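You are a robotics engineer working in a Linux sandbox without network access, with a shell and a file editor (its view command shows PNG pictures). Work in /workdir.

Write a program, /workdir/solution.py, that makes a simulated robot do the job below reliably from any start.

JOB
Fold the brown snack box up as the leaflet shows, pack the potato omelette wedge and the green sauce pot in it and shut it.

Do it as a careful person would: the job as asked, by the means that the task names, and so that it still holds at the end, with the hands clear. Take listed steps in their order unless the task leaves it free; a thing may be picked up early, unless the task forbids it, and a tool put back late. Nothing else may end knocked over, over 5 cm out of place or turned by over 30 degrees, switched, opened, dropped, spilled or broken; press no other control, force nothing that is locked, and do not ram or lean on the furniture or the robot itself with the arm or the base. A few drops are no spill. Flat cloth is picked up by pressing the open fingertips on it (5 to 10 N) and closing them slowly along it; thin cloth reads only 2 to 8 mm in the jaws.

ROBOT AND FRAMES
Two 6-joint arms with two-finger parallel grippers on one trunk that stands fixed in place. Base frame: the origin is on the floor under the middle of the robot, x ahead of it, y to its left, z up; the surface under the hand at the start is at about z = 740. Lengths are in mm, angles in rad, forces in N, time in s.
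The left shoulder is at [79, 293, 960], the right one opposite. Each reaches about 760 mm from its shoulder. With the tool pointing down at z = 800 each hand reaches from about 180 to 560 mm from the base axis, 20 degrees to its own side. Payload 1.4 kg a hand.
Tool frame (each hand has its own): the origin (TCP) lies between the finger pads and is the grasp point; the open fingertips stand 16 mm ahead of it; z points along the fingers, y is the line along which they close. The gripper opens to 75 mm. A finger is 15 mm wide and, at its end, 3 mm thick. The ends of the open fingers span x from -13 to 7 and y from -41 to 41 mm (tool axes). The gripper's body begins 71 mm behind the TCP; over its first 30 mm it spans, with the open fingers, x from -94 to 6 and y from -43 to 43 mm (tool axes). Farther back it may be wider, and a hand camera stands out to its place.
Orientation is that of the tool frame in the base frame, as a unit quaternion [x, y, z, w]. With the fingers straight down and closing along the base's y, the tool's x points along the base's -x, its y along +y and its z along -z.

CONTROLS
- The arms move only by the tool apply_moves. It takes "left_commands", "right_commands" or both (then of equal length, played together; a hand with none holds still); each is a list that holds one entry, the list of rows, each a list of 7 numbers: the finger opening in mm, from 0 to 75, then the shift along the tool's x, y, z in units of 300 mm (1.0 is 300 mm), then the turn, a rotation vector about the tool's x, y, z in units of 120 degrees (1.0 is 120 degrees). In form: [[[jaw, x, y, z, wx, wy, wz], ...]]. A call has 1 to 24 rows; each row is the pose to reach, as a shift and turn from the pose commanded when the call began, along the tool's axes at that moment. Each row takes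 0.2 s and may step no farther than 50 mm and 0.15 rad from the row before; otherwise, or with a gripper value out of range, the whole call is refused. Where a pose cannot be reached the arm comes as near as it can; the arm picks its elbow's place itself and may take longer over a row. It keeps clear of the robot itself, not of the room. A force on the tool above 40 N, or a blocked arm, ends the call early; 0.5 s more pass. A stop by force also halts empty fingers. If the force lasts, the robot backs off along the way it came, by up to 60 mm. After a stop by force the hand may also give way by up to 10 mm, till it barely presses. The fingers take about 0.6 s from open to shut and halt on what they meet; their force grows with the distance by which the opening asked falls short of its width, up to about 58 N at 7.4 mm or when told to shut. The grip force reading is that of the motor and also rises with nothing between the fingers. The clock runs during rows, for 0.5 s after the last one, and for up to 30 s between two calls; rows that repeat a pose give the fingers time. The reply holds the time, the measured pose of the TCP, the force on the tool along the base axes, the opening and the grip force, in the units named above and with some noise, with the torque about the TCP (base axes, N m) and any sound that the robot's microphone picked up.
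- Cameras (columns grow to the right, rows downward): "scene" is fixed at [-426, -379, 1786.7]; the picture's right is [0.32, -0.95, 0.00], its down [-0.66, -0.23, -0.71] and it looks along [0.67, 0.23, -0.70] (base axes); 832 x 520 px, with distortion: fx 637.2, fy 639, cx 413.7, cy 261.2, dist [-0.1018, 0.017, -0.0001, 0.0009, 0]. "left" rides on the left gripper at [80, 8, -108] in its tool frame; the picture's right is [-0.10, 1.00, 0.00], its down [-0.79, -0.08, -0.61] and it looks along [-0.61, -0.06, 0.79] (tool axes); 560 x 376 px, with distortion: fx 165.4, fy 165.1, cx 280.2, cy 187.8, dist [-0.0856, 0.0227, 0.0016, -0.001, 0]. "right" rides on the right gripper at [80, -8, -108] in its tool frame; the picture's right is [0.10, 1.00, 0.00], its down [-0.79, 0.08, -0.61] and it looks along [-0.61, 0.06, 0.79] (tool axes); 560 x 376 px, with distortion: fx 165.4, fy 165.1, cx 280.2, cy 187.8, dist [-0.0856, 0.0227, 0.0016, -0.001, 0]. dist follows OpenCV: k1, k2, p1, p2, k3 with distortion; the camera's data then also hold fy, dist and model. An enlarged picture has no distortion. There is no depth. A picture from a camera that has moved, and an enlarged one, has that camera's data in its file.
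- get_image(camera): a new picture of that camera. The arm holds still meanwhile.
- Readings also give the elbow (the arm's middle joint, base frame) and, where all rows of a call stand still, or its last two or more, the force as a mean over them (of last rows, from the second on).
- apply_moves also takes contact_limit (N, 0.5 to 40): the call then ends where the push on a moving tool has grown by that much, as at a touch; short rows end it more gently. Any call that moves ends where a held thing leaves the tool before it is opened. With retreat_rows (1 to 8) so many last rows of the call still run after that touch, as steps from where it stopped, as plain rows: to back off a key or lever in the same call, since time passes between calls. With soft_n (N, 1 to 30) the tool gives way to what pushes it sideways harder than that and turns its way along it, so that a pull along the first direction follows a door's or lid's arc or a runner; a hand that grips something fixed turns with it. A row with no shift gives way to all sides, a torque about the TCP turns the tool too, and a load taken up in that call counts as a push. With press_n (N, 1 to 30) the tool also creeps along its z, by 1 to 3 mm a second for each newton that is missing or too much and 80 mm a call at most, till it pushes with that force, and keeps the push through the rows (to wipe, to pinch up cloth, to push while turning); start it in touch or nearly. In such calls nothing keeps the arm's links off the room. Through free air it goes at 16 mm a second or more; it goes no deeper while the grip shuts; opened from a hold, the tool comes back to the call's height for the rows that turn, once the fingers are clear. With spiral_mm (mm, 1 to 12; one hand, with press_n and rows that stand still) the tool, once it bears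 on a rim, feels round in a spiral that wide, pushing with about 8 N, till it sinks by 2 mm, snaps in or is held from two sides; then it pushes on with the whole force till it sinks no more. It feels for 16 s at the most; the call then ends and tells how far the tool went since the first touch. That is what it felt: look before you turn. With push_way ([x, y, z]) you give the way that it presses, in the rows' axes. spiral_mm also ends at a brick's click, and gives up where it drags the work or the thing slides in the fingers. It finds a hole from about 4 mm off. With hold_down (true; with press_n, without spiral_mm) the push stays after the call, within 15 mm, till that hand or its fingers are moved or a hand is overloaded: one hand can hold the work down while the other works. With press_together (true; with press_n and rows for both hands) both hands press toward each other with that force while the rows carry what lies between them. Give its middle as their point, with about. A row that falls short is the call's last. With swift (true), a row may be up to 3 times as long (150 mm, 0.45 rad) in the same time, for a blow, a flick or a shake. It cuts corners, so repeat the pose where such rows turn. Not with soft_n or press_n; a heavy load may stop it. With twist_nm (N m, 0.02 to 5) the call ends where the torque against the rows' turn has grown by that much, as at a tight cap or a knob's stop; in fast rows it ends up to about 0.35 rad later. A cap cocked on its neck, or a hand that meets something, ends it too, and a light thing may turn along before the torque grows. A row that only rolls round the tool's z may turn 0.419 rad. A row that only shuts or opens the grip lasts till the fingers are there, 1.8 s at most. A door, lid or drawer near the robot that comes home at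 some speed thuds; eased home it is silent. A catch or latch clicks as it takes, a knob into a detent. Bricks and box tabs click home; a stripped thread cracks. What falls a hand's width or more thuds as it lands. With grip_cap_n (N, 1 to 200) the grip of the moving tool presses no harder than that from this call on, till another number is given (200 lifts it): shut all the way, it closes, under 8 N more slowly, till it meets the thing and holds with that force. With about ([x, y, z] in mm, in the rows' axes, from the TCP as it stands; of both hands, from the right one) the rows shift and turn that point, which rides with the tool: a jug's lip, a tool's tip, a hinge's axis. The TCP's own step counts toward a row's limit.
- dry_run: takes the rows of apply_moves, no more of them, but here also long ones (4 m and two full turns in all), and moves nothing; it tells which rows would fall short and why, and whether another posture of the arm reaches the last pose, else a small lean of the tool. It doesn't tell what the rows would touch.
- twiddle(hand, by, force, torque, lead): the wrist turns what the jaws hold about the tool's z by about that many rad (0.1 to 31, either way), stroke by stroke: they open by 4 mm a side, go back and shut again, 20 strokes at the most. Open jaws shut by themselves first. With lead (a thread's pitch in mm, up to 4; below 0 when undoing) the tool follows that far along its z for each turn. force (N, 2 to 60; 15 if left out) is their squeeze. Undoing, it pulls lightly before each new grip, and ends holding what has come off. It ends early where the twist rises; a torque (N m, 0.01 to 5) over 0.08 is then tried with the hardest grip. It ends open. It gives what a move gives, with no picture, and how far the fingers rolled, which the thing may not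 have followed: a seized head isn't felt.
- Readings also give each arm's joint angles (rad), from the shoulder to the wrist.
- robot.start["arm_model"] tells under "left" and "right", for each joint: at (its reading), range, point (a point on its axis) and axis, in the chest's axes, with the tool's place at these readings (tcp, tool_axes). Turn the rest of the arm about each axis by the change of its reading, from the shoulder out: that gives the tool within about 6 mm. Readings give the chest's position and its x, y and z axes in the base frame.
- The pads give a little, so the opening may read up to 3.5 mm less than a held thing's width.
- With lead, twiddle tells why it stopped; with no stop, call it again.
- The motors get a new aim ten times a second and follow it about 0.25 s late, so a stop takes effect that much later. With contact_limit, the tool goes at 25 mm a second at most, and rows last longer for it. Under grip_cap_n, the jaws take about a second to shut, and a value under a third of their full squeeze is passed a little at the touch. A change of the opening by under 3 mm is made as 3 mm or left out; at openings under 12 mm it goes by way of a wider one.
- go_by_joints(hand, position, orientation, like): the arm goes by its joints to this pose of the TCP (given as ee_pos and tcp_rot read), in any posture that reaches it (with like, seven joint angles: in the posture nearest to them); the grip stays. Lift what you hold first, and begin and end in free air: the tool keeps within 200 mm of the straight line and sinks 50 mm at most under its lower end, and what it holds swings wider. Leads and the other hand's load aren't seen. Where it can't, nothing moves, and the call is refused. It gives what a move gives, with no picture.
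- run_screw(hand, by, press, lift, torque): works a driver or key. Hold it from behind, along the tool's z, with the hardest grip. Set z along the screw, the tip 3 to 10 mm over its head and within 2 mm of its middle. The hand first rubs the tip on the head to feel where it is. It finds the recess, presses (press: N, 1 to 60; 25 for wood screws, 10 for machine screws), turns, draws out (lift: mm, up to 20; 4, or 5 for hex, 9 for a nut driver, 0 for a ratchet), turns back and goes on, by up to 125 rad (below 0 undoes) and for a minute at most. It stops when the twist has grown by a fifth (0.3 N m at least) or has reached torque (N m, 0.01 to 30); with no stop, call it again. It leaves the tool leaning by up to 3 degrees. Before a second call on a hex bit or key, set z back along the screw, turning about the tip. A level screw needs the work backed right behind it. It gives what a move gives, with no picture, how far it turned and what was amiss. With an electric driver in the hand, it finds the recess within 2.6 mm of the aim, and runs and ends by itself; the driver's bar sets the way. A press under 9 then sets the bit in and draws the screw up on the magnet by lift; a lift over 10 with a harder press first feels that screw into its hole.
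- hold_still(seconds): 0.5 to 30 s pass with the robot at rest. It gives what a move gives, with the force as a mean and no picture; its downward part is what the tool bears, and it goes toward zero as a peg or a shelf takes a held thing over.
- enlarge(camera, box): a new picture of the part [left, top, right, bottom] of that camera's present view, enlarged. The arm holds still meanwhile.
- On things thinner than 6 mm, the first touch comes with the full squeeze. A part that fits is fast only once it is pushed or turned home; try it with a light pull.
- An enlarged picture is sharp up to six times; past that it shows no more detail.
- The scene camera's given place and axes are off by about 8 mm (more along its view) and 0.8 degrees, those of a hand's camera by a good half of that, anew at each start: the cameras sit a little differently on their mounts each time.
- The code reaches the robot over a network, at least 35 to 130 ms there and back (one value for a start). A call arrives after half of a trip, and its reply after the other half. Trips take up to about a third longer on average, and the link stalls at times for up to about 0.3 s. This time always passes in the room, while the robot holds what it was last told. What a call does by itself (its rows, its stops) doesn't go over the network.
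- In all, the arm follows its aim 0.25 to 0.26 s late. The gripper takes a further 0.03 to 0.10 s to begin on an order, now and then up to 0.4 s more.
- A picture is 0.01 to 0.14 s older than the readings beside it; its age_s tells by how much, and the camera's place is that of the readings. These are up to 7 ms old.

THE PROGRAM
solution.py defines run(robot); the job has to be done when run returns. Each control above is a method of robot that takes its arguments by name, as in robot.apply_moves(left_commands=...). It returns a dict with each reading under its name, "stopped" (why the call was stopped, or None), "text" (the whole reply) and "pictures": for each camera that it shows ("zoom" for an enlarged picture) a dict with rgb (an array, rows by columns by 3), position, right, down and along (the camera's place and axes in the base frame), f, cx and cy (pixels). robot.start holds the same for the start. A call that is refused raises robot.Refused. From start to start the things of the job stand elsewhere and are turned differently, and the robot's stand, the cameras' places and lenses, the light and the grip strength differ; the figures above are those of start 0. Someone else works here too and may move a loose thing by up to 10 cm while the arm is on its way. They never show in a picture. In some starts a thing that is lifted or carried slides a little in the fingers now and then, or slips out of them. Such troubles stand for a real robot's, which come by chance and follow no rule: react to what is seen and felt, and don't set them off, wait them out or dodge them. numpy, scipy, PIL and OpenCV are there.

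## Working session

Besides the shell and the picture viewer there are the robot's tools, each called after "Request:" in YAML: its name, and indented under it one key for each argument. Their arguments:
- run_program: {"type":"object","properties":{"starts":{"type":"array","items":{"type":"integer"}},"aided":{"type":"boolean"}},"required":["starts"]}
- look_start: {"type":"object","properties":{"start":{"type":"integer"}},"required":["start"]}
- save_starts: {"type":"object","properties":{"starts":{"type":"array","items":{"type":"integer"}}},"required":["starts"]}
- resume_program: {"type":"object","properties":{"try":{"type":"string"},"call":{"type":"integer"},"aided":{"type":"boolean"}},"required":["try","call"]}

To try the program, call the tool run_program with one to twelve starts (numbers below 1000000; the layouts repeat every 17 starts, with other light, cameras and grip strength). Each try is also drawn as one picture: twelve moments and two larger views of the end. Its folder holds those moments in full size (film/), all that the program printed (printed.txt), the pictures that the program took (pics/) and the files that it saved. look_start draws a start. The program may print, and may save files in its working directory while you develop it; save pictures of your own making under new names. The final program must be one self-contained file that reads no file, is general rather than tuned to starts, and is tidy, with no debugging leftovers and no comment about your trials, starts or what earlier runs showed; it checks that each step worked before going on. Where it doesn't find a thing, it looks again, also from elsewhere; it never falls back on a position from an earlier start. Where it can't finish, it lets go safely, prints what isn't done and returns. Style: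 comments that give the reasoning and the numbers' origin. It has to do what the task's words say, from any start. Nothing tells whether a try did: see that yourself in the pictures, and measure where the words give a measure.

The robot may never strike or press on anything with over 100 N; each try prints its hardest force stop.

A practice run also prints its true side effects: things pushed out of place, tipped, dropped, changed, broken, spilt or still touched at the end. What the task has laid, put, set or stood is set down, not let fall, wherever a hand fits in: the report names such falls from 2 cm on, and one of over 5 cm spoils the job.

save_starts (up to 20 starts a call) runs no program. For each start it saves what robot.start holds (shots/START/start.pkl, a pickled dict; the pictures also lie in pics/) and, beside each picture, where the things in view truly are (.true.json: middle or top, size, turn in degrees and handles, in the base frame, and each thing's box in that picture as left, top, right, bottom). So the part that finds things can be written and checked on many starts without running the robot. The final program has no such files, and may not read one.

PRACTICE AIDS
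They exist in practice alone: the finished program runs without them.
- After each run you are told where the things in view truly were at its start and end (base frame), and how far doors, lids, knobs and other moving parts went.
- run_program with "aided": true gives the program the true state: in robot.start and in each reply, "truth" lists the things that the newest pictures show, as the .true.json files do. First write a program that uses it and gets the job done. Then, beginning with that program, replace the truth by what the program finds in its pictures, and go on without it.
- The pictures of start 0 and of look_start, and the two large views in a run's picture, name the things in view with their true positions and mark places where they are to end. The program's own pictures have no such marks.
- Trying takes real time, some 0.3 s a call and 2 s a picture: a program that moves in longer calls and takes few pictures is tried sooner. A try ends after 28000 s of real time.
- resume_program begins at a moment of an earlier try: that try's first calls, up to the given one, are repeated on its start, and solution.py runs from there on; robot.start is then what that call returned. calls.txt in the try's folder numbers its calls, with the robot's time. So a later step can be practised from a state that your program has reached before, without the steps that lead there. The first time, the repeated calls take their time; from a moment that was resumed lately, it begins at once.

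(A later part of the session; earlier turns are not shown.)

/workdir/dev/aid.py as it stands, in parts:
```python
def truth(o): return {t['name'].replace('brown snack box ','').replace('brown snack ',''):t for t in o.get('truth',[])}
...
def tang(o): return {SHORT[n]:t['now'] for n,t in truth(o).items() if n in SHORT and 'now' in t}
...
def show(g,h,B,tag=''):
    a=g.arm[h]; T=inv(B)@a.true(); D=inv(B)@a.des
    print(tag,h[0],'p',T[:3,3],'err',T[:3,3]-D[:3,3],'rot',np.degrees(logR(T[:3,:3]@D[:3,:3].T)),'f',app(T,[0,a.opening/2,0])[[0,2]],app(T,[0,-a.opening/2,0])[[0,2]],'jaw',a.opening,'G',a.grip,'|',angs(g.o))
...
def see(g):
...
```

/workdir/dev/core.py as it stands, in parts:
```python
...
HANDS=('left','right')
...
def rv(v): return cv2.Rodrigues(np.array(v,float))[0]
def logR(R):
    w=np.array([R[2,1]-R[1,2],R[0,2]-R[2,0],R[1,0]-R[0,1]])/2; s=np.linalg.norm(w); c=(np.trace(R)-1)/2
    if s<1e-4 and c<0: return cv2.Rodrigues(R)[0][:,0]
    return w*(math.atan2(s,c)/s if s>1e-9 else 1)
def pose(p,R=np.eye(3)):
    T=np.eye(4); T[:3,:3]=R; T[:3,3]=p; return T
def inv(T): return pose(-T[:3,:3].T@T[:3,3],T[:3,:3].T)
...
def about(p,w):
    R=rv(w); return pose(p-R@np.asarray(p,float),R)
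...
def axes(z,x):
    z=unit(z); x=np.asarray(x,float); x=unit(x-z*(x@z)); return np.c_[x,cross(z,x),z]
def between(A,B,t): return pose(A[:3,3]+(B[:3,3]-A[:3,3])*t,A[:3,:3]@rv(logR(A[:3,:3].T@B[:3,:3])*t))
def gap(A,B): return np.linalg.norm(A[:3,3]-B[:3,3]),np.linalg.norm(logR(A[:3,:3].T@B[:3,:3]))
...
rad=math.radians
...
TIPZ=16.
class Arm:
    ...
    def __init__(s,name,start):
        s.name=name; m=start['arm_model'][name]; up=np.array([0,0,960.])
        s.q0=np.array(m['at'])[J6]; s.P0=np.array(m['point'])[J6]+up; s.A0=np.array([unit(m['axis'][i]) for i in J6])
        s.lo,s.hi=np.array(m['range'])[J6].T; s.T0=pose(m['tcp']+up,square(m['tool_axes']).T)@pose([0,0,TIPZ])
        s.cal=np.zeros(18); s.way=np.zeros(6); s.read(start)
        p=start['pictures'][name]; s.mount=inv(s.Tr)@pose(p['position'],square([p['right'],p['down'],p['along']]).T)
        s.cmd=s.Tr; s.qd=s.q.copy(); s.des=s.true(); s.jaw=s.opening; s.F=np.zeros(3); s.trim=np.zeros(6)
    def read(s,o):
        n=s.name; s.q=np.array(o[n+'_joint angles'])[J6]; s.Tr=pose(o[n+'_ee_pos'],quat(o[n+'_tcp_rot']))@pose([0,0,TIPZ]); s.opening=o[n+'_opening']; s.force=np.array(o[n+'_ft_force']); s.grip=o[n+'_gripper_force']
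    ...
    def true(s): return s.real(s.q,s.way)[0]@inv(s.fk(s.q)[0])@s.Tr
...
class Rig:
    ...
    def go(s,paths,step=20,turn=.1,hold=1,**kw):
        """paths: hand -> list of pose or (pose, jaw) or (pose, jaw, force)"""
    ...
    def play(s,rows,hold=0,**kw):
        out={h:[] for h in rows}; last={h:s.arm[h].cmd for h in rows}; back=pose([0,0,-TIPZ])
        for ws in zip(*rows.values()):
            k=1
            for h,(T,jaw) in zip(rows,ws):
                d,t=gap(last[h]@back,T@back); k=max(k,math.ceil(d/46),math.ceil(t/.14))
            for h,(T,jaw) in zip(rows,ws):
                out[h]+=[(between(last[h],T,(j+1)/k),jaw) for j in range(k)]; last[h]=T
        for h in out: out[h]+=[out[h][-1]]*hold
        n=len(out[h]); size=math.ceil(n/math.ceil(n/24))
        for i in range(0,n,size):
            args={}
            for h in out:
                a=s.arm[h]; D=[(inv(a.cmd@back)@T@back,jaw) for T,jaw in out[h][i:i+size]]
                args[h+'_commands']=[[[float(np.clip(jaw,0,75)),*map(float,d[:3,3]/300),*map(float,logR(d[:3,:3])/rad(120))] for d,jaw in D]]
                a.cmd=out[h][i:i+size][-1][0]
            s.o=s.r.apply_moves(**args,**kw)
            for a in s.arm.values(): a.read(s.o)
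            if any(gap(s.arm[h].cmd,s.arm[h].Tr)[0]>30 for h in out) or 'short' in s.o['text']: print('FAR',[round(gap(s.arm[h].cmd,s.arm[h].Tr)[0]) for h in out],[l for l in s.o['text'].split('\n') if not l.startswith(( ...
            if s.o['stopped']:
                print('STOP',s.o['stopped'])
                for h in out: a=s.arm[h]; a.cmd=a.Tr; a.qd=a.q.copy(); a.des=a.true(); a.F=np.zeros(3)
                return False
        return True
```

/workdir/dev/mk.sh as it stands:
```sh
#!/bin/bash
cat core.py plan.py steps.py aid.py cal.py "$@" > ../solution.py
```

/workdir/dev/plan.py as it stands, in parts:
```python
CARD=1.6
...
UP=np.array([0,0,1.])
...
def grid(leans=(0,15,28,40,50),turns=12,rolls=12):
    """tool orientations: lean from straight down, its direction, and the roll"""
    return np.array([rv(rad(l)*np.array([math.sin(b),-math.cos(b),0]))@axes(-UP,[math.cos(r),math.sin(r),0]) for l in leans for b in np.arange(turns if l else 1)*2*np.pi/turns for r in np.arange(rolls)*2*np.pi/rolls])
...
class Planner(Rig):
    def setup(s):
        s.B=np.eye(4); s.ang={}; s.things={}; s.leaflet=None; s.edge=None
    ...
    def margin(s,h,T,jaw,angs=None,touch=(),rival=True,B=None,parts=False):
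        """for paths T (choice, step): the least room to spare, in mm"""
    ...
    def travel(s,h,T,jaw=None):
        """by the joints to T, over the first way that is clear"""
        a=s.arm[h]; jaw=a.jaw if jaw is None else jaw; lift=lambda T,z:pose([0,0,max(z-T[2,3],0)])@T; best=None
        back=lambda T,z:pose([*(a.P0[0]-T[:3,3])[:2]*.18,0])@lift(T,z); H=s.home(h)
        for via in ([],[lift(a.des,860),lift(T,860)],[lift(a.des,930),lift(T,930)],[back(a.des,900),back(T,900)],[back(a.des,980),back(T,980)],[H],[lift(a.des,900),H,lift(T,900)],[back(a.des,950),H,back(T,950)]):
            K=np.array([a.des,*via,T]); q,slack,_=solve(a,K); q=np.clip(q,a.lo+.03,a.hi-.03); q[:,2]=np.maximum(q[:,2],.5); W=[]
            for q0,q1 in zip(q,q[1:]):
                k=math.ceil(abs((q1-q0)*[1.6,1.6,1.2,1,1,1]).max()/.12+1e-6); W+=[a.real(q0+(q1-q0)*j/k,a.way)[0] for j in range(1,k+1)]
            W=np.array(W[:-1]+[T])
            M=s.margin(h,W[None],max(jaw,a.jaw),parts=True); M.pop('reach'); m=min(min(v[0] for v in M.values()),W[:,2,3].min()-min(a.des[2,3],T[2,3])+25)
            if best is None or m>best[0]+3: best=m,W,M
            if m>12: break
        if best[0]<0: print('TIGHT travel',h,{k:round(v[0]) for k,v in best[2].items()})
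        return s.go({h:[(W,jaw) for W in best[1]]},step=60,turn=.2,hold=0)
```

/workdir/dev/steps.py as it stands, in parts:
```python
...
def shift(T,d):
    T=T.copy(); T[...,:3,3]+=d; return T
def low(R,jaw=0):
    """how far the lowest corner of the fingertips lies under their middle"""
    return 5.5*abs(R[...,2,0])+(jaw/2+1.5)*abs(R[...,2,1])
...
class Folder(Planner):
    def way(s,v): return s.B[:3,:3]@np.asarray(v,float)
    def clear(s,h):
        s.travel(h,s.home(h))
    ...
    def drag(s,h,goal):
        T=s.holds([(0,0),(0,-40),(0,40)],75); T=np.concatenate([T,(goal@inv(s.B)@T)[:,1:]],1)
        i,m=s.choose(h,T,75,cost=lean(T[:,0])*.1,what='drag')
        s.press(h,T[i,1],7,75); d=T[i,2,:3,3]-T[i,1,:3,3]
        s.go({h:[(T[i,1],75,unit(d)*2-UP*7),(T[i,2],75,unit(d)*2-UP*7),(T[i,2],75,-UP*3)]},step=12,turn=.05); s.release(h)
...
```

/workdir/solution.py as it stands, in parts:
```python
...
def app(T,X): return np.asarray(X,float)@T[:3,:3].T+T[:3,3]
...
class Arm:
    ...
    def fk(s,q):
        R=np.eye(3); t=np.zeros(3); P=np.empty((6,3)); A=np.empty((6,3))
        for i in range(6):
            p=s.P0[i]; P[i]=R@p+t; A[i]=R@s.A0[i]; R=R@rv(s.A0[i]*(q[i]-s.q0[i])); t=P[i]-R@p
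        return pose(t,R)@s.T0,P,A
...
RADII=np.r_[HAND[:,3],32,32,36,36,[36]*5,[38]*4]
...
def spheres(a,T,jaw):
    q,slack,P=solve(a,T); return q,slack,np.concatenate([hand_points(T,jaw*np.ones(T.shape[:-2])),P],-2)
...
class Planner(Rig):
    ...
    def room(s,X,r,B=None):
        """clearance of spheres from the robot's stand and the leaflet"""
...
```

Request:
run_program:
  starts: [4]
  aided: true

```text
start 4: the program ran to its end; ended at 98 s after 45 calls; force stops 0; side effects: none; picture: runs/018_start4/film.png
truly, at the start (base frame, mm): brown snack box middle [399.0, -251.0, 741.0], turned 132.0 degrees; potato omelette wedge middle [595.0, -5.0, 752.0], turned -109.0 degrees; brown snack box inside top [398.0, -251.0, 742.0], turned 132.0 degrees; green sauce pot middle [416.0, 73.0, 752.0], turned 107.0 degrees; brown snack box right side wall middle [325.0, -167.0, 741.0], turned to -0.0 degrees (shut 90.0, open 0.0); brown snack box back wall middle [330.0, -313.0, 741.0], turned to -0.0 degrees (shut 90.0, open 0.0); brown snack box lid middle [263.0, -372.0, 741.0], turned to -0.0 degrees (shut 90.0, open 0.0); brown snack box right ear middle [391.0, -108.0, 741.0], turned to -0.0 degrees (shut 90.0, open 0.0); brown snack box front wall middle [469.0, -188.0, 741.0], turned to -0.0 degrees (shut 90.0, open 0.0); brown snack box left side wall middle [474.0, -334.0, 741.0], turned to -0.0 degrees (shut 90.0, open 0.0); brown snack box wall top middle [494.0, -166.0, 741.0], turned to -0.0 degrees (shut 90.0, open 0.0); brown snack box inner wall middle [518.0, -144.0, 741.0], turned to -0.0 degrees (shut 90.0, open 0.0); brown snack box left ear middle [540.0, -275.0, 741.0], turned to -0.0 degrees (shut 90.0, open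 0.0); brown snack box lid flap middle [200.0, -429.0, 741.0], turned to 0.0 degrees (shut 90.0, open 0.0); leaflet middle [626.0, -415.0, 873.0], turned -136.0 degrees
truly, at the end (base frame, mm): brown snack box middle [366.0, -201.0, 741.0], turned 134.0 degrees; potato omelette wedge middle [595.0, -5.0, 752.0], turned -109.0 degrees; brown snack box inside top [365.0, -202.0, 742.0], turned 134.0 degrees; green sauce pot middle [416.0, 73.0, 752.0], turned 107.0 degrees; brown snack box inner wall middle [481.0, -90.0, 741.0], turned to 0.1 degrees (shut 90.0, open 0.0); brown snack box wall top middle [457.0, -113.0, 741.0], turned to -0.1 degrees (shut 90.0, open 0.0); brown snack box front wall middle [433.0, -136.0, 741.0], turned to 0.0 degrees (shut 90.0, open 0.0); brown snack box right ear middle [353.0, -60.0, 747.0], turned to 0.0 degrees (shut 90.0, open 0.0); brown snack box left ear middle [508.0, -220.0, 741.0], turned to 0.0 degrees (shut 90.0, open 0.0); brown snack box right side wall middle [289.0, -121.0, 748.0], turned to 12.0 degrees (shut 90.0, open 0.0); brown snack box left side wall middle [444.0, -282.0, 741.0], turned to 0.8 degrees (shut 90.0, open 0.0); brown snack box back wall middle [299.0, -266.0, 741.0], turned to -0.1 degrees (shut 90.0, open 0.0); brown snack box lid middle [235.0, -329.0, 741.0], turned to 0.0 degrees (shut 90.0, open 0.0); brown snack box lid flap middle [174.0, -388.0, 741.0], turned to 0.0 degrees (shut 90.0, open 0.0); leaflet middle [626.0, -415.0, 873.0], turned -136.0 degrees
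truly, parts that move: brown snack box right side wall turns from 90 (shut) to 0 (open) degrees: -0 at the start, -0 to 37.5 on the way, 12 at the end; brown snack box back wall turns from 90 (shut) to 0 (open) degrees: -0 at the start, -0.1 to -0 on the way, -0.1 at the end; brown snack box lid turns from 90 (shut) to 0 (open) degrees: -0 at the start, -0 to 0.1 on the way, 0 at the end; brown snack box right ear turns from 90 (shut) to 0 (open) degrees: -0 at the start, -0 to -0 on the way, 0 at the end; brown snack box front wall turns from 90 (shut) to 0 (open) degrees: -0 at the start, -0 to -0 on the way, 0 at the end; brown snack box left side wall turns from 90 (shut) to 0 (open) degrees: -0 at the start, -0 to 1.1 on the way, 0.8 at the end; brown snack box wall top turns from 90 (shut) to 0 (open) degrees: -0 at the start, -0.1 to 0.1 on the way, -0.1 at the end; brown snack box inner wall turns from 90 (shut) to 0 (open) degrees: -0 at the start, -0.1 to 0.1 on the way, 0.1 at the end
oints allow a turn about the tool's z of: [1.745, -2.443]"]
11 r p [132.6 -22.9   5.9] err [-14.9  -7.9   1.3] rot [-1.3  3.1  0.1] f [132.6   5.9] [132.6   5.9] jaw 0.0 G 46.4 | wall+=0.8 wall-=12.0 box [366.0, -201.0, 741.0] 134.0 t0
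46 r p [111.2 -21.5  33. ] err [-18.6  -6.5  -2.5] rot [-1.6  3.8  0.4] f [111.2  33. ] [111.2  33. ] jaw 0.0 G 45.7 | wall+=0.8 wall-=12.0 box [366.0, -201.0, 741.0] 134.0 t0
88 r p [ 72.2 -21.1  45.6] err [-17.4  -6.1  -2. ] rot [-1.7  3.7  0.5] f [72.2 45.6] [72.2 45.6] jaw 0.0 G 46.1 | wall+=0.8 wall-=12.0 box [366.0, -201.0, 741.0] 134.0 t0
165 r p [ 28.2 -20.9   8.7] err [-8.  -5.9 -5.2] rot [-1.1  1.6  0.1] f [28.2  8.7] [28.2  8.7] jaw 0.0 G 45.5 | wall+=0.8 wall-=12.0 box [366.0, -201.0, 741.0] 134.0 t0
wall+=0.8 wall-=12.0 box [366.0, -201.0, 741.0] 134.0 t0
wall right z[0.0, 0.0, -1.0] x[1.0, 0.0, 0.0] p[-32. -15.  18.] hold z[0.5, -0.1, -0.9] x[-0.9, 0.2, -0.5] p[  0. 172.   4.] [26. 17. 83.]
FAR [112] ['time: 75.2', "left joints allow a turn about the tool's z of: [1.745, -2.443]"]
FAR [50] ['time: 82.5', "right hand out of reach, approached as far as the arm can: row 2 (row 2: the arm would meet the robot's body; short by 5.0 mm and 0.0 rad)", "right joints allow a turn about the tool's z of: [3.491, 0.0]"]
FAR [43] ['time: 83.7', "right joints allow a turn about the tool's z of: [0.349, -0.698]"]
25 r p [-148.6  -20.9   62.6] err [-5.8 -5.9 44.3] rot [-2.1 -2.5  0.2] f [-148.6   62.6] [-148.6   62.6] jaw 0.0 G 45.9 | wall+=0.8 wall-=12.0 box [366.0, -201.0, 741.0] 134.0 t0
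FAR [43] ['time: 85.2', "right joints allow a turn about the tool's z of: [3.665, -0.698]"]
60 r p [-124.2  -18.4   88.9] err [-5.4 -3.4 45.4] rot [-1.6 -2.3  0.1] f [-124.2   88.9] [-124.2   88.9] jaw 0.0 G 45.4 | wall+=0.8 wall-=12.0 box [366.0, -201.0, 741.0] 134.0 t0
FAR [50] ['time: 87.0', "right joints allow a turn about the tool's z of: [3.84, -0.524]"]
102 r p [-82.5 -13.6  93.3] err [-5.2  1.4 46.9] rot [-0.9 -2.8  0.4] f [-82.5  93.3] [-82.5  93.3] jaw 0.0 G 46.4 | wall+=0.8 wall-=12.0 box [366.0, -201.0, 741.0] 134.0 t0
FAR [51] ['time: 89.4', "right joints allow a turn about the tool's z of: [4.014, -0.349]"]
165 r p [-49.7 -24.3  54.9] err [-13.5  -9.3  41.1] rot [-2.3 -0.7  0.4] f [-49.7  54.9] [-49.7  54.9] jaw 0.0 G 45.7 | wall+=0.8 wall-=12.0 box [366.0, -201.0, 741.0] 134.0 t0
FAR [41] ['time: 95.8', "right joints allow a turn about the tool's z of: [0.349, -0.698]"]
wall+=0.8 wall-=12.0 box [366.0, -201.0, 741.0] 134.0 t0
```

```bash
cd /workdir; cat runs/018_start4/printed.txt | head -16 | cut -c1-330
```

```text
drag right z [0.0, 0.0, -1.0] x [-0.88, 0.47, 0.0] {'reach': 63, 'table': 24, 'room': 91, 'pot': 99, 'wedge': 99, 'rival': 99}
 box [368.0, -203.0, 741.0] 134.0 t0
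pinch right z [0.59, 0.0, -0.81] x [-0.0, -1.0, 0.0] {'reach': 101, 'table': 17, 'room': 70, 'pot': 99, 'wedge': 99, 'rival': 99}
FAR [39] ['time: 19.6', "right joints allow a turn about the tool's z of: [2.793, -1.396]"]
FAR [41] ['time: 21.9', "right joints allow a turn about the tool's z of: [2.793, -1.396]"]
pinch r p [111.2  -2.   -3.2] err [ 3.6 -2.  -4.1] rot [-0.1 -0.8  0.1] f [80.9 -2. ] [141.4  -4.4] jaw 60.5 G 5.9 |  box [368.0, -203.0, 741.0] 134.0 t0
FAR [53] ['time: 24.7', "right joints allow a turn about the tool's z of: [2.443, -1.745]"]
lifted r p [102.1  -1.7  14.9] err [ 0.7 -1.7 -1.8] rot [ 0.2  0.7 -0. ] f [78.3 -2. ] [125.8  31.7] jaw 58.3 G 0.0 |  box [366.0, -200.0, 741.0] 135.0 t0
 box [365.0, -200.0, 741.0] 134.0 t0
pinch right z [-0.59, -0.0, -0.81] x [-0.0, -1.0, 0.0] {'reach': 134, 'table': 17, 'room': 77, 'pot': 99, 'wedge': 99, 'rival': 99}
pinch r p [-113.5   -3.    -1.6] err [-5.9 -3.  -2.4] rot [-0.4  1.5 -0.3] f [-142.5   -2.3] [-84.6  -0.8] jaw 57.9 G 1.4 |  box [365.0, -199.0, 741.0] 134.0 t0
FAR [41] ['time: 35.8', "right joints allow a turn about the tool's z of: [2.618, -1.571]"]
lifted r p [-104.3   -1.9   16.9] err [-2.4 -1.9  1.8] rot [-0.8 -0.3  0.6] f [-127.8   33.8] [-80.8  -0. ] jaw 57.9 G 1.3 | wall-=37.5 box [365.0, -199.0, 741.0] 134.0 t0
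wall-=12.0 box [366.0, -201.0, 741.0] 134.0 t0
wall right z[0.0, 0.0, -1.0] x[-1.0, 0.0, 0.0] p[ 32. -15.  18.] hold z[0.5, -0.1, -0.9] x[-0.9, 0.2, -0.5] p[  0. 150.   4.] [24. 20. 47.]
FAR [113] ['time: 47.2', "left joints allow a turn about the tool's z of: [1.745, -2.443]"]
```

```bash
cd /workdir/dev; python - <<'E'
s=open('core.py').read()
s=s.replace("""            if any(gap(s.arm[h].cmd,s.arm[h].Tr)[0]>30 for h in out) or 'short' in s.o['text']: print('FAR',[round(gap(s.arm[h].cmd,s.arm[h].Tr)[0]) for h in out],[l for l in s.o['text'].split('\\n') if not l.startswith(('left_','right_','chest','truth'))])
            if s.o['stopped']:
                print('STOP',s.o['stopped'])
                for h in out: a=s.arm[h]; a.cmd=a.Tr; a.qd=a.q.copy(); a.des=a.true(); a.F=np.zeros(3)
                return False
        return True
""","""            if s.o['stopped'] or 'out of reach' in s.o['text']:
                print('STOP',s.o['stopped'],[l for l in s.o['text'].split('\\n') if 'out of reach' in l])
                for h in out: a=s.arm[h]; a.cmd=a.Tr; a.qd=a.q.copy(); a.des=a.true(); a.F=np.zeros(3); a.synced=False
                return False
        return True
    def sync(s,h):
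        \"\"\"rows are relative to the commanded pose, which is not reported; go_by_joints sets it to a known one\"\"\"
        a=s.arm[h]; T=a.cmd@pose([0,0,-TIPZ]); w=logR(T[:3,:3]); t=np.linalg.norm(w)
        try: s.o=s.r.go_by_joints(hand=h,position=T[:3,3].tolist(),orientation=[*(w/t*math.sin(t/2)).tolist(),math.cos(t/2)],like=np.insert(a.q,2,0).tolist())
        except s.r.Refused as e: print('REFUSED',e); return
        for b in s.arm.values(): b.read(s.o)
        a.synced=True
""").replace("s.trim=np.zeros(6)","s.trim=np.zeros(6); s.synced=False")
open('core.py','w').write(s)
s=open('plan.py').read()
s=s.replace("        return s.go({h:[(W,jaw) for W in best[1]]},step=60,turn=.2,hold=0)","        if not a.synced: s.sync(h)\n        return s.go({h:[(W,jaw) for W in best[1]]},step=60,turn=.2,hold=0)")
open('plan.py','w').write(s)
E
cat > e12.py <<'E'
import re
def probe(g,h,A,Z,n=24):
    a=g.arm[h]; back=pose([0,0,-TIPZ]); W=[between(A,Z,j/(n-1)) for j in range(n)]
    D=[inv(a.cmd@back)@T@back for T in W]
    o=g.r.dry_run(**{h+'_commands':[[[float(a.jaw),*map(float,d[:3,3]/300),*map(float,logR(d[:3,:3])/rad(120))] for d in D]]})
    return W,o['text']
def run(robot):
    g=setup(robot); rng=np.random.default_rng(0); out=[]
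    for h in HANDS:
        a=g.arm[h]; r0=a.Tr.copy(); g.sync(h); print(h,'sync moved',a.Tr[:3,3]-r0[:3,3],np.degrees(logR(a.Tr[:3,:3]@r0[:3,:3].T)),g.o['time'])
    g.clear('left'); g.clear('right')
    for h in HANDS: show(g,h,g.B)
    G=grid()
    for k in range(70):
        R=G[rng.integers(len(G))]; y=rng.uniform(-330,20); z=rng.uniform(745,830)
        A,Z=pose([340,y,z],R),pose([130,y,z],R)
        if g.margin('right',A[None,None],75)[0]<15: continue
        W,t=probe(g,'right',A,Z); out.append(('beam',W,t,None))
        if len(out)<3: print(t[:900])
    for k in range(7):
        while True:
            R=G[rng.integers(len(G))]; T=pose([400,-40,830],R)
            if g.margin('left',T[None,None],75)[0]>20: break
        g.travel('left',T,75); show(g,'left',g.B); n=0
        while n<8:
            R=G[rng.integers(len(G))]; b=rng.uniform(-1,1); z=rng.uniform(790,870)
            A,Z=pose([400+220*math.sin(b),-40-220*math.cos(b),z],R),pose([400,-40,z],R)
            if g.margin('right',A[None,None],75)[0]<15: continue
            W,t=probe(g,'right',A,Z); out.append(('rival',W,t,g.arm['left'].cmd)); n+=1
    pickle.dump(out,open('probe.pkl','wb'))
E
./mk.sh e12.py
```

```text
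(no output)
```

Request:
run_program:
  starts: [4]
  aided: true

```text
start 4: the program ran to its end; ended at 39 s after 100 calls; force stops 0; side effects: none; picture: runs/019_start4/film.png
truly, at the start (base frame, mm): brown snack box middle [399.0, -251.0, 741.0], turned 132.0 degrees; potato omelette wedge middle [595.0, -5.0, 752.0], turned -109.0 degrees; brown snack box inside top [398.0, -251.0, 742.0], turned 132.0 degrees; green sauce pot middle [416.0, 73.0, 752.0], turned 107.0 degrees; brown snack box right side wall middle [325.0, -167.0, 741.0], turned to -0.0 degrees (shut 90.0, open 0.0); brown snack box back wall middle [330.0, -313.0, 741.0], turned to -0.0 degrees (shut 90.0, open 0.0); brown snack box lid middle [263.0, -372.0, 741.0], turned to -0.0 degrees (shut 90.0, open 0.0); brown snack box right ear middle [391.0, -108.0, 741.0], turned to -0.0 degrees (shut 90.0, open 0.0); brown snack box front wall middle [469.0, -188.0, 741.0], turned to -0.0 degrees (shut 90.0, open 0.0); brown snack box left side wall middle [474.0, -334.0, 741.0], turned to -0.0 degrees (shut 90.0, open 0.0); brown snack box wall top middle [494.0, -166.0, 741.0], turned to -0.0 degrees (shut 90.0, open 0.0); brown snack box inner wall middle [518.0, -144.0, 741.0], turned to -0.0 degrees (shut 90.0, open 0.0); brown snack box left ear middle [540.0, -275.0, 741.0], turned to -0.0 degrees (shut 90.0, open 0.0); brown snack box lid flap middle [200.0, -429.0, 741.0], turned to 0.0 degrees (shut 90.0, open 0.0); leaflet middle [626.0, -415.0, 873.0], turned -136.0 degrees
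truly, at the end (base frame, mm): brown snack box middle [399.0, -251.0, 741.0], turned 132.0 degrees; potato omelette wedge middle [595.0, -5.0, 752.0], turned -109.0 degrees; brown snack box inside top [398.0, -251.0, 742.0], turned 132.0 degrees; green sauce pot middle [416.0, 73.0, 752.0], turned 107.0 degrees; brown snack box right ear middle [391.0, -108.0, 741.0], turned to -0.0 degrees (shut 90.0, open 0.0); brown snack box right side wall middle [325.0, -167.0, 741.0], turned to -0.0 degrees (shut 90.0, open 0.0); brown snack box wall top middle [494.0, -166.0, 741.0], turned to -0.0 degrees (shut 90.0, open 0.0); brown snack box inner wall middle [518.0, -144.0, 741.0], turned to -0.0 degrees (shut 90.0, open 0.0); brown snack box front wall middle [469.0, -188.0, 741.0], turned to -0.0 degrees (shut 90.0, open 0.0); brown snack box back wall middle [330.0, -313.0, 741.0], turned to -0.0 degrees (shut 90.0, open 0.0); brown snack box left ear middle [540.0, -275.0, 741.0], turned to -0.0 degrees (shut 90.0, open 0.0); brown snack box left side wall middle [474.0, -334.0, 741.0], turned to -0.0 degrees (shut 90.0, open 0.0); brown snack box lid middle [263.0, -372.0, 741.0], turned to -0.0 degrees (shut 90.0, open 0.0); brown snack box lid flap middle [200.0, -429.0, 741.0], turned to 0.0 degrees (shut 90.0, open 0.0); leaflet middle [626.0, -415.0, 873.0], turned -136.0 degrees
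truly, parts that move: brown snack box right side wall turns from 90 (shut) to 0 (open) degrees: -0 at the start, -0 to -0 on the way, -0 at the end; brown snack box back wall turns from 90 (shut) to 0 (open) degrees: -0 at the start, -0 to -0 on the way, -0 at the end; brown snack box lid turns from 90 (shut) to 0 (open) degrees: -0 at the start, -0 to -0 on the way, -0 at the end; brown snack box right ear turns from 90 (shut) to 0 (open) degrees: -0 at the start, -0 to -0 on the way, -0 at the end; brown snack box front wall turns from 90 (shut) to 0 (open) degrees: -0 at the start, -0 to -0 on the way, -0 at the end; brown snack box left side wall turns from 90 (shut) to 0 (open) degrees: -0 at the start, -0 to -0 on the way, -0 at the end; brown snack box wall top turns from 90 (shut) to 0 (open) degrees: -0 at the start, -0 to -0 on the way, -0 at the end; brown snack box inner wall turns from 90 (shut) to 0 (open) degrees: -0 at the start, -0 to -0 on the way, -0 at the end
left sync moved [0. 0. 0.] [0. 0. 0.] 0.8
right sync moved [0. 0. 0.] [0. 0. 0.] 1.5
 l p [-444.4  253.1  290.3] err [ 0.6 -0.8  0.3] rot [-0.   0.   0.3] f [-472.4  290.3] [-416.5  290.3] jaw 75.0 G 0.1 |  box [399.0, -251.0, 741.0] 132.0 t0
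 r p [-74.5 -81.6 290.3] err [-0.9 -0.8  0.3] rot [0.2 0.1 0.1] f [-102.4  290.4] [-46.5 290.1] jaw 75.0 G 0.0 |  box [399.0, -251.0, 741.0] 132.0 t0
right hand would fall short: row 14, 15, 16, 17, 18, 19, 20, 21, 22, 23, 24 (row 14: the arm would meet the robot's body; short by 3.0 mm and 0.0 rad; no clear posture reaches the last pose from here)
right hand would fall short: row 19, 20, 21, 22, 23, 24 (row 19: the arm would meet the robot's body; short by 10.0 mm and 0.0 rad; no clear posture reaches the last pose from here)
 l p [-156.1  139.5   89.6] err [-0.1 -2.  -0.4] rot [-0.6  0.1  0.1] f [-134.   106.9] [-178.2   72.2] jaw 75.0 G 0.1 |  box [399.0, -251.0, 741.0] 132.0 t0
 l p [-155.9  142.    90.6] err [0.1 0.5 0.6] rot [ 0.  -0.2  0.4] f [-121.    99.1] [-190.7   82. ] jaw 75.0 G 0.0 |  box [399.0, -251.0, 741.0] 132.0 t0
 l p [-156.7  141.5   89.3] err [-0.7 -0.  -0.7] rot [-0.4  0.2 -0.2] f [-184.9   98.1] [-128.5   80.6] jaw 75.0 G 0.0 |  box [399.0, -251.0, 741.0] 132.0 t0
 l p [-158.7  142.5   89.1] err [-2.8  1.  -0.9] rot [0.1 0.5 0.2] f [-130.4  113. ] [-187.    65.2] jaw 75.0 G 0.1 |  box [399.0, -251.0, 741.0] 132.0 t0
 l p [-156.3  140.1   90. ] err [-0.4 -1.4 -0. ] rot [-0.  -0.1 -0.6] f [-167.6   90. ] [-145.1   90. ] jaw 75.0 G 0.0 |  box [399.0, -251.0, 741.0] 132.0 t0
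 l p [-155.9  141.1   89.3] err [ 0.1 -0.4 -0.7] rot [-0.3  0.  -0.2] f [-191.5   84.5] [-120.3   94.1] jaw 75.0 G 0.1 |  box [399.0, -251.0, 741.0] 132.0 t0
 l p [-154.6  140.1   91.6] err [ 1.4 -1.4  1.6] rot [-0.4 -0.3 -0.1] f [-126.8  116.6] [-182.4   66.6] jaw 75.0 G 0.0 |  box [399.0, -251.0, 741.0] 132.0 t0
```

```bash
cd /workdir/dev; cat > t12.py <<'E'
exec(open('../solution.py').read())
import re
out=pickle.load(open('../runs/019_start4/probe.pkl','rb'))
class R: start=pickle.load(open('../shots/4/start.pkl','rb'))
g=Planner(R); g.setup()
names=['f']*(FINGER.sum())+['body']*9+['cyl']*3+['stalk']*4+['cam','j5a','j5b','K','K2']+['fore']*5+['up']*4
for kind,W,t,L in out:
    m=re.search(r'\(row (\d+): (.*?); short by ([\d.]+)',t)
    a=g.arm['right']
    if not m: T=W[-1]; why='none'
    else:
        k=int(m[1])-1; d=np.linalg.norm(W[1][:3,3]-W[0][:3,3]); T=between(W[0],W[1],k-float(m[3])/d); why=m[2]
    q,sl,X=spheres(a,T,75)
    if kind=='beam':
        c=g.room(X[:-4],RADII[:-4]); i=c.argmin(); print(kind,why[:30],round(c[i]),names[i],X[i],T[:3,3],'z',T[:3,2].round(2).tolist(),round(float(sl)))
    else:
        Y=spheres(g.arm['left'],L,75)[2]; D=np.linalg.norm(X[:,None]-Y,axis=-1)-RADII[:,None]-RADII; i,j=np.unravel_index(D.argmin(),D.shape); print(kind,why[:40],round(D[i,j]),names[i],names[j],round(np.linalg.norm(T[:3,3]-L[:3,3])))
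E
python t12.py
```

```text
beam the arm would meet the robot's -30 cam [  91.6 -374.   901.4] [ 224.3 -329.   817.9] z [0.47, 0.0, -0.88] 16
beam the arm would meet the robot's 46 cam [173.7 -97.2 938.2] [185.7 -27.9 791. ] z [-0.38, 0.66, -0.64] 121
beam the arm would meet the robot's 19 cam [ 143.  -251.   935.6] [ 187.8 -225.1  780.9] z [-0.22, -0.13, -0.97] 123
beam the arm would meet the robot's 63 f [ 172.  -270.6  833.8] [ 199.9 -286.5  802. ] z [-0.47, 0.0, -0.88] 99
beam the arm would meet the robot's 25 cam [159.8 -25.5 917. ] [ 238.4 -103.5  797.3] z [0.26, 0.0, -0.97] 35
beam the arm would meet the robot's 43 cam [179.5  64.  856.1] [333.7  19.  828.4] z [0.77, 0.0, -0.64] 120
beam the arm would meet the robot's 64 f [175.2 -84.2 840.2] [201.9 -90.1 800.3] z [-0.41, 0.23, -0.88] 138
beam the arm would meet the robot's 60 f [ 167.2 -177.   833.4] [ 199.9 -160.   820.6] z [-0.41, 0.23, -0.88] 119
beam the arm would meet the robot's 61 f [ 167.8 -215.1  832.3] [ 187.7 -246.2  819.5] z [-0.47, 0.0, -0.88] 93
beam the arm would meet the robot's 41 j5b [ 183.2 -357.7  875.1] [ 331.7 -309.5  773.6] z [0.66, 0.38, -0.64] 37
beam the arm would meet the robot's 57 cam [ 192.6 -171.3  892.4] [ 200.9 -249.3  749.4] z [-0.26, 0.0, -0.97] 95
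beam the arm would meet the robot's 67 f [184.6 -77.4 841.4] [ 198.9 -126.9  770.4] z [-0.47, 0.0, -0.88] 117
beam the arm would meet the robot's 29 j5b [165.5 -17.9 929.7] [301.3  -5.5 782.4] z [0.41, -0.23, -0.88] 125
beam the arm would meet the robot's 69 f [175.2  10.2 826.1] [197.9   4.1 787.5] z [-0.56, 0.32, -0.77] 128
beam the arm would meet the robot's 18 cam [ 95.8 -84.8 949.3] [ 202.9 -112.9  829.6] z [0.22, 0.13, -0.97] 86
beam the arm would meet the robot's 15 j5b [ 154.3 -284.1  920.8] [ 253.7 -155.9  790. ] z [0.0, 0.77, -0.64] 34
beam the arm would meet the robot's 38 j5b [ 138.3 -109.6  969.3] [253.7 -81.1 824.2] z [0.47, 0.0, -0.88] 144
beam the arm would meet the robot's 14 j5b [ 145.4 -225.7  934.6] [ 297.3 -289.8  807. ] z [0.32, -0.56, -0.77] 32
beam the arm would meet the robot's -16 cam [  81.5 -382.1  915.1] [ 171.5 -277.9  827.7] z [0.0, 0.77, -0.64] 101
beam the arm would meet the robot's 30 cam [165.8  44.  866.6] [285.1  -6.8 767.6] z [0.23, -0.41, -0.88] 73
beam the arm would meet the robot's 31 f [ 152.3 -109.6  912.5] [ 199.9 -175.   824.1] z [-0.41, -0.23, -0.88] 68
beam the arm would meet the robot's -6 j5b [ 120.2 -358.2  929. ] [ 255.7 -315.8  807.2] z [0.56, 0.32, -0.77] 34
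beam the arm would meet the robot's 38 j5b [ 177.7 -226.2  924. ] [ 264.8 -133.2  767. ] z [0.0, 0.47, -0.88] 72
beam the arm would meet the robot's 24 j5b [ 158.7 -246.7  933.6] [ 274.  -286.4  769.5] z [0.13, -0.22, -0.97] 67
beam joint 3 at its end (1 is at th -4 j5b [ 137.6 -294.2  857.2] [ 266.8 -136.1  813.8] z [0.38, 0.66, -0.64] -11
beam the arm would meet the robot's 32 j5b [ 174.3 -251.6  908.7] [ 222.2 -133.8  769.5] z [0.0, 0.64, -0.77] 54
beam the arm would meet the robot's -32 cam [ 103.9 -234.   894.7] [ 175.5 -202.2  751.7] z [-0.13, 0.22, -0.97] 68
beam the arm would meet the robot's -14 cam [122.  -56.6 904.3] [ 199.9 -101.6  768.3] z [0.0, 0.0, -1.0] 119
beam the arm would meet the robot's 43 cam [178.9 -55.5 864.4] [ 250.6 -179.6  786.6] z [0.23, -0.41, -0.88] 34
beam the arm would meet the robot's 49 cam [168.6 -67.8 952.1] [186.7  11.8 810.9] z [-0.41, 0.23, -0.88] 131
beam the arm would meet the robot's 48 cam [ 165.  -157.6  954.4] [ 210.  -235.6  818.4] z [0.0, 0.0, -1.0] 78
rival the arm would meet the other arm 18 f body 141
rival the arm would meet the other arm -17 f body 117
rival the arm would meet the other arm -3 stalk f 32
rival the arm would meet the other arm -13 f f 64
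rival the arm would meet the other arm 30 f body 196
rival the arm would meet the other arm 46 cam body 114
rival the arm would meet the other arm 49 body body 213
rival the arm would meet the other arm -12 body f 91
rival the arm would meet the other arm 10 f f 202
rival the arm would meet the other arm -20 f body 126
rival the arm would meet the other arm 118 f body 308
rival the arm would meet the other arm 26 f f 172
rival the arm would meet the other arm -9 f f 150
rival the arm would meet the other arm 158 fore body 442
rival joint 6 at its end (1 is at the shoulder 18 f body 118
rival the arm would meet the other arm -13 f f 115
rival the arm would meet the other arm -18 f body 59
rival the arm would meet the other arm 221 fore K 404
rival the arm would meet the other arm 12 f body 151
rival the arm would meet the other arm 206 fore cyl 483
rival the arm would meet the other arm -12 f f 90
rival the arm would meet the other arm 38 f f 229
rival the arm would meet the other arm 2 cam body 158
rival the arm would meet the other arm -14 body body 92
rival the arm would meet the other arm -16 f f 103
rival none -18 f f 12
rival the arm would meet the other arm -15 body f 29
rival none -12 f f 29
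rival none 17 f f 27
rival the arm would meet the other arm 11 f f 79
rival none -15 f f 15
rival none -13 f f 10
rival the arm would meet the other arm -20 body body 30
rival none -22 body f 5
rival joint 6 at its end (1 is at the shoulder 26 f f 69
rival none -34 cyl f 12
rival the arm would meet the other arm 67 body f 248
rival the arm would meet the other arm 68 body f 248
rival the arm would meet the other arm 10 cam f 164
rival none -12 f body 9
rival the arm would meet the other arm -29 cyl cam 132
rival the arm would meet the other arm -4 f body 81
rival the arm would meet the other arm -2 f cam 122
rival the arm would meet the other arm 16 j5b cam 202
rival the arm would meet the other arm -21 cam cyl 126
rival none -10 f f 10
rival the arm would meet the other arm -15 body cam 97
rival the arm would meet the other arm -17 cyl cam 47
rival none -15 body f 32
rival none -10 f f 17
rival joint 6 at its end (1 is at the shoulder -13 body f 35
rival the arm would meet the other arm 112 f f 306
rival none -14 body f 24
rival the arm would meet the other arm -26 j5a cam 32
rival joint 6 at its end (1 is at the shoulder -11 f f 43
rival joint 4 at its end (1 is at the shoulder -2 f f 31
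```

```bash
cd /workdir/dev; cat > t12.py <<'E'
exec(open('../solution.py').read())
import re
out=pickle.load(open('../runs/019_start4/probe.pkl','rb'))
class R: start=pickle.load(open('../shots/4/start.pkl','rb'))
g=Planner(R); g.setup()
names=['f']*(FINGER.sum())+['body']*9+['cyl']*3+['stalk']*4+['cam','j5a','j5b','K','K2']+['fore']*5+['up']*4
def pts(a,T):
    q,sl,X=spheres(a,T,75); F,P,A=a.fk(q)
    return dict(tcp=app(T,[0,0,-16]),body=app(T,[-44,0,-90]),W=app(T,[-44,0,-182]),K=P[3],cam=app(T,[80,0,-124]))
for kind,W,t,L in out:
    m=re.search(r'\(row (\d+): (.*?); short by ([\d.]+)',t)
    a=g.arm['right']
    if not m: continue
    k=int(m[1])-1; d=np.linalg.norm(W[1][:3,3]-W[0][:3,3]); T=between(W[0],W[1],k-float(m[3])/d); why=m[2]
    if k==0 or 'meet' not in why: continue
    if kind=='beam':
        print(k,m[3],' '.join(f'{n}{p.round().astype(int).tolist()}' for n,p in pts(a,T).items()))
    else:
        A,B=pts(a,T),pts(g.arm['left'],L); D={(i,j):np.linalg.norm(A[i]-B[j]) for i in A for j in B}
        q,sl,X=spheres(a,T,75);Y=spheres(g.arm['left'],L,75)[2]; E=np.linalg.norm(X[:,None]-Y,axis=-1)-RADII[:,None]-RADII
        print(k,m[3],round(E.min()),[(i+'-'+j,round(D[i,j])) for i,j in sorted(D,key=D.get)[:4]])
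E
python t12.py
```

```text
13 3.0 tcp[217, -329, 832] body[216, -307, 915] W[173, -307, 996] K[140, -305, 1062] cam[105, -369, 895]
18 10.0 tcp[192, -39, 801] body[251, -98, 820] W[287, -159, 879] K[286, -159, 950] cam[176, -92, 924]
17 3.0 tcp[191, -223, 796] body[245, -192, 856] W[265, -180, 945] K[285, -169, 1014] cam[149, -248, 921]
16 6.0 tcp[207, -287, 816] body[242, -243, 881] W[285, -243, 963] K[321, -234, 1025] cam[258, -367, 911]
12 8.0 tcp[234, -103, 813] body[236, -142, 890] W[213, -142, 979] K[205, -150, 1050] cam[168, -34, 907]
2 12.0 tcp[321, 19, 839] body[289, -3, 915] W[219, -3, 975] K[203, -33, 1038] cam[194, 59, 855]
16 8.0 tcp[208, -94, 814] body[241, -68, 890] W[278, -90, 971] K[289, -81, 1042] cam[248, -197, 891]
16 6.0 tcp[206, -164, 835] body[255, -217, 882] W[292, -239, 963] K[321, -231, 1029] cam[217, -124, 963]
18 12.0 tcp[195, -246, 834] body[264, -224, 881] W[307, -224, 962] K[342, -214, 1025] cam[185, -286, 962]
2 10.0 tcp[321, -316, 784] body[304, -351, 861] W[243, -386, 920] K[207, -369, 979] cam[191, -345, 800]
16 7.0 tcp[205, -249, 765] body[245, -287, 831] W[269, -287, 920] K[291, -286, 988] cam[194, -180, 880]
16 5.0 tcp[206, -127, 785] body[241, -83, 850] W[284, -83, 931] K[306, -62, 997] cam[257, -207, 880]
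5 7.0 tcp[295, -2, 797] body[231, 35, 841] W[194, 57, 922] K[197, 65, 995] cam[312, -12, 929]
16 4.0 tcp[207, -1, 800] body[252, 17, 871] W[304, -13, 941] K[313, -2, 1011] cam[259, -111, 857]
16 9.0 tcp[199, -115, 845] body[220, -147, 922] W[200, -159, 1011] K[189, -171, 1082] cam[107, -88, 939]
10 5.0 tcp[254, -168, 800] body[232, -200, 877] W[232, -271, 936] K[220, -273, 1007] cam[294, -295, 817]
10 5.0 tcp[246, -81, 838] body[211, -37, 904] W[168, -37, 985] K[164, -49, 1057] cam[195, -161, 934]
5 3.0 tcp[292, -281, 819] body[235, -225, 851] W[205, -174, 922] K[215, -165, 993] cam[319, -247, 946]
19 5.0 tcp[172, -290, 838] body[216, -347, 886] W[216, -417, 945] K[252, -445, 1003] cam[92, -373, 907]
7 9.0 tcp[281, 0, 782] body[307, 32, 857] W[285, 69, 939] K[297, 88, 1007] cam[178, 40, 858]
16 6.0 tcp[206, -171, 838] body[215, -116, 904] W[252, -94, 985] K[278, -68, 1048] cam[290, -215, 934]
10 7.0 tcp[247, -321, 819] body[228, -383, 876] W[176, -412, 947] K[166, -402, 1018] cam[147, -286, 902]
9 7.0 tcp[265, -141, 781] body[243, -142, 864] W[243, -185, 946] K[228, -195, 1015] cam[305, -253, 844]
8 7.0 tcp[272, -283, 785] body[241, -229, 845] W[229, -209, 934] K[231, -208, 1006] cam[297, -326, 910]
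14 10.0 tcp[222, -144, 782] body[244, -162, 863] W[244, -222, 933] K[225, -230, 1002] cam[182, -267, 820]
19 9.0 tcp[178, -206, 767] body[231, -222, 833] W[243, -242, 922] K[249, -240, 993] cam[112, -231, 882]
16 6.0 tcp[200, -102, 784] body[238, -124, 858] W[238, -124, 950] K[240, -122, 1022] cam[131, -62, 892]
11 11.0 tcp[247, -173, 801] body[249, -177, 887] W[227, -139, 968] K[236, -131, 1039] cam[186, -68, 858]
18 11.0 tcp[193, 8, 825] body[259, 14, 880] W[297, -8, 961] K[303, -1, 1032] cam[172, -60, 939]
15 7.0 tcp[210, -236, 834] body[232, -274, 908] W[232, -274, 1000] K[235, -273, 1073] cam[170, -166, 942]
10 12.0 18 [('tcp-body', 128), ('body-body', 128), ('body-W', 146), ('tcp-tcp', 150)]
12 9.0 -17 [('body-body', 102), ('tcp-body', 117), ('tcp-tcp', 125), ('body-W', 130)]
22 12.0 -3 [('tcp-tcp', 42), ('cam-body', 60), ('cam-W', 94), ('tcp-body', 102)]
17 7.0 -13 [('tcp-tcp', 73), ('tcp-body', 81), ('body-body', 93), ('cam-body', 109)]
4 11.0 30 [('cam-W', 122), ('cam-K', 137), ('tcp-body', 145), ('body-W', 149)]
12 9.0 46 [('cam-W', 113), ('tcp-body', 114), ('cam-body', 119), ('tcp-tcp', 125)]
2 9.0 49 [('W-W', 138), ('K-W', 155), ('cam-body', 159), ('K-K', 160)]
15 10.0 -12 [('cam-body', 57), ('cam-W', 75), ('tcp-tcp', 94), ('tcp-body', 108)]
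4 11.0 10 [('cam-W', 110), ('cam-body', 121), ('W-W', 130), ('W-K', 146)]
11 3.0 -20 [('body-body', 84), ('tcp-body', 121), ('body-W', 125), ('W-W', 127)]
6 5.0 26 [('K-K', 146), ('body-body', 147), ('W-W', 149), ('K-W', 150)]
9 10.0 -9 [('body-body', 115), ('W-body', 133), ('W-W', 136), ('body-tcp', 143)]
13 12.0 -13 [('body-body', 106), ('tcp-body', 112), ('tcp-tcp', 119), ('W-W', 137)]
19 7.0 -18 [('tcp-tcp', 65), ('tcp-body', 71), ('body-body', 96), ('cam-W', 114)]
9 5.0 12 [('body-body', 142), ('body-cam', 144), ('W-W', 150), ('body-W', 151)]
15 6.0 -12 [('tcp-tcp', 98), ('body-body', 100), ('tcp-body', 122), ('body-W', 140)]
1 6.0 38 [('W-W', 126), ('K-K', 127), ('W-K', 134), ('body-W', 149)]
8 5.0 2 [('cam-body', 79), ('cam-W', 92), ('cam-cam', 102), ('cam-tcp', 123)]
16 8.0 -14 [('body-body', 94), ('tcp-tcp', 96), ('body-tcp', 97), ('W-cam', 99)]
15 12.0 -16 [('body-body', 92), ('tcp-tcp', 112), ('tcp-body', 116), ('body-W', 132)]
22 6.0 -15 [('tcp-tcp', 34), ('cam-body', 56), ('body-tcp', 78), ('body-body', 98)]
17 7.0 11 [('tcp-tcp', 85), ('cam-body', 102), ('cam-W', 112), ('tcp-body', 136)]
22 11.0 -20 [('tcp-tcp', 40), ('body-body', 64), ('body-tcp', 82), ('tcp-body', 115)]
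7 10.0 10 [('cam-tcp', 108), ('cam-body', 110), ('W-body', 111), ('W-W', 136)]
11 8.0 -29 [('body-cam', 35), ('W-cam', 89), ('tcp-cam', 90), ('cam-cam', 109)]
16 6.0 -4 [('tcp-tcp', 87), ('body-cam', 96), ('tcp-cam', 108), ('body-body', 118)]
12 4.0 -2 [('body-cam', 82), ('tcp-cam', 84), ('tcp-tcp', 122), ('body-body', 123)]
4 12.0 16 [('W-cam', 118), ('body-cam', 129), ('K-K', 144), ('W-W', 144)]
12 12.0 -21 [('cam-body', 59), ('cam-W', 68), ('cam-cam', 86), ('cam-tcp', 115)]
15 11.0 -15 [('body-cam', 58), ('cam-cam', 73), ('tcp-cam', 89), ('W-cam', 97)]
20 10.0 -17 [('tcp-tcp', 48), ('W-cam', 52), ('body-cam', 77), ('cam-cam', 86)]
21 5.0 -26 [('tcp-tcp', 32), ('W-cam', 52), ('body-tcp', 66), ('body-cam', 92)]
```

```bash
cd /workdir/dev; cat > e13.py <<'E'
def run(robot):
    g=setup(robot); g.clear('left'); h='right'; a=g.arm[h]
    g.drag('right',pose([355,-190,740],rv([0,0,rad(-46)]))); see(g); sx=1
    first=True
    for cap in(3,6):
      for F in(12,20,28):
        line=[]
        for tilt in(0,1.5,3,4.5,6):
            see(g); R=rv([0,sx*rad(tilt),0])@axes(-UP,[0,-1,0]); T=g.B@pose([sx*(142.6+4-37.5),0,.8+low(R)],R)
            if first: g.travel(h,shift(T,UP*50),75); first=False
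            g.go({h:[shift(T,UP*6),(shift(T,UP*2),75),(T,75),(T,75,-UP*F*.3),(T,75,-UP*F*.6),(T,75,-UP*F)]})
            t=inv(g.B)@a.true(); tl=-np.degrees(np.arcsin(t[2,1]*np.sign(t[0,1])))
            a.jaw=40; g.go({h:[(T,40,-UP*F)]},hold=5,grip_cap_n=cap); j1=a.opening; t=inv(g.B)@a.true()
            p=app(t,[0,-np.sign(t[0,1])*j1/2,0]); p=app(g.B,[p[0],0,0]); d=app(inv(g.B),a.true()[:3,3])[0]-app(inv(g.B),T[:3,3])[0]; T=shift(T,g.way([d,0,0]))
            g.go({h:[(about(p,g.way([0,-sx*rad(k+tilt),0]))@T,40,-UP*min(F,14)) for k in(0,3,6)]},hold=3)
            line.append(f"t{tilt}({tl:.1f}): {j1:.0f}>{a.opening:.0f} w{tang(g.o).get('wall+',-1):.1f}")
            ok=a.opening>50; a.jaw=a.opening if ok else 40
            g.go({h:[(a.des,75,-UP*2),(shift(a.des,UP*4),75),shift(a.des,UP*14)]},grip_cap_n=200,hold=1)
            w=tang(g.o).get('wall+',0)
            if w>.3:
                T=g.B@pose([100,0,CARD],axes(-UP,[0,-1,0])); g.go({h:[shift(T,UP*14),(T,75,-UP*6),shift(T,UP*14)]}); line[-1]+=f" r{w:.1f}/{tang(g.o).get('wall+',0):.1f}"
        print('cap',cap,'F',F,' | '.join(line),truth(g.o)['box']['centre'])
E
./mk.sh e13.py; python sim.py 4 | tail -2
```

```text
Traceback (most recent call last):
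  File "<string>", line 122, in sync
AttributeError: 'Fake' object has no attribute 'go_by_joints'

During handling of the above exception, another exception occurred:

Traceback (most recent call last):
  File "/workdir/dev/sim.py", line 21, in <module>
    t=time.time(); r=Fake(int(sys.argv[1])); run(r); print('calls',r.n,'cpu',round(time.time()-t))
                                             ~~~^^^
  File "<string>", line 374, in run
  File "<string>", line 274, in clear
  File "<string>", line 248, in travel
  File "<string>", line 123, in sync
AttributeError: 'Fake' object has no attribute 'Refused'
```

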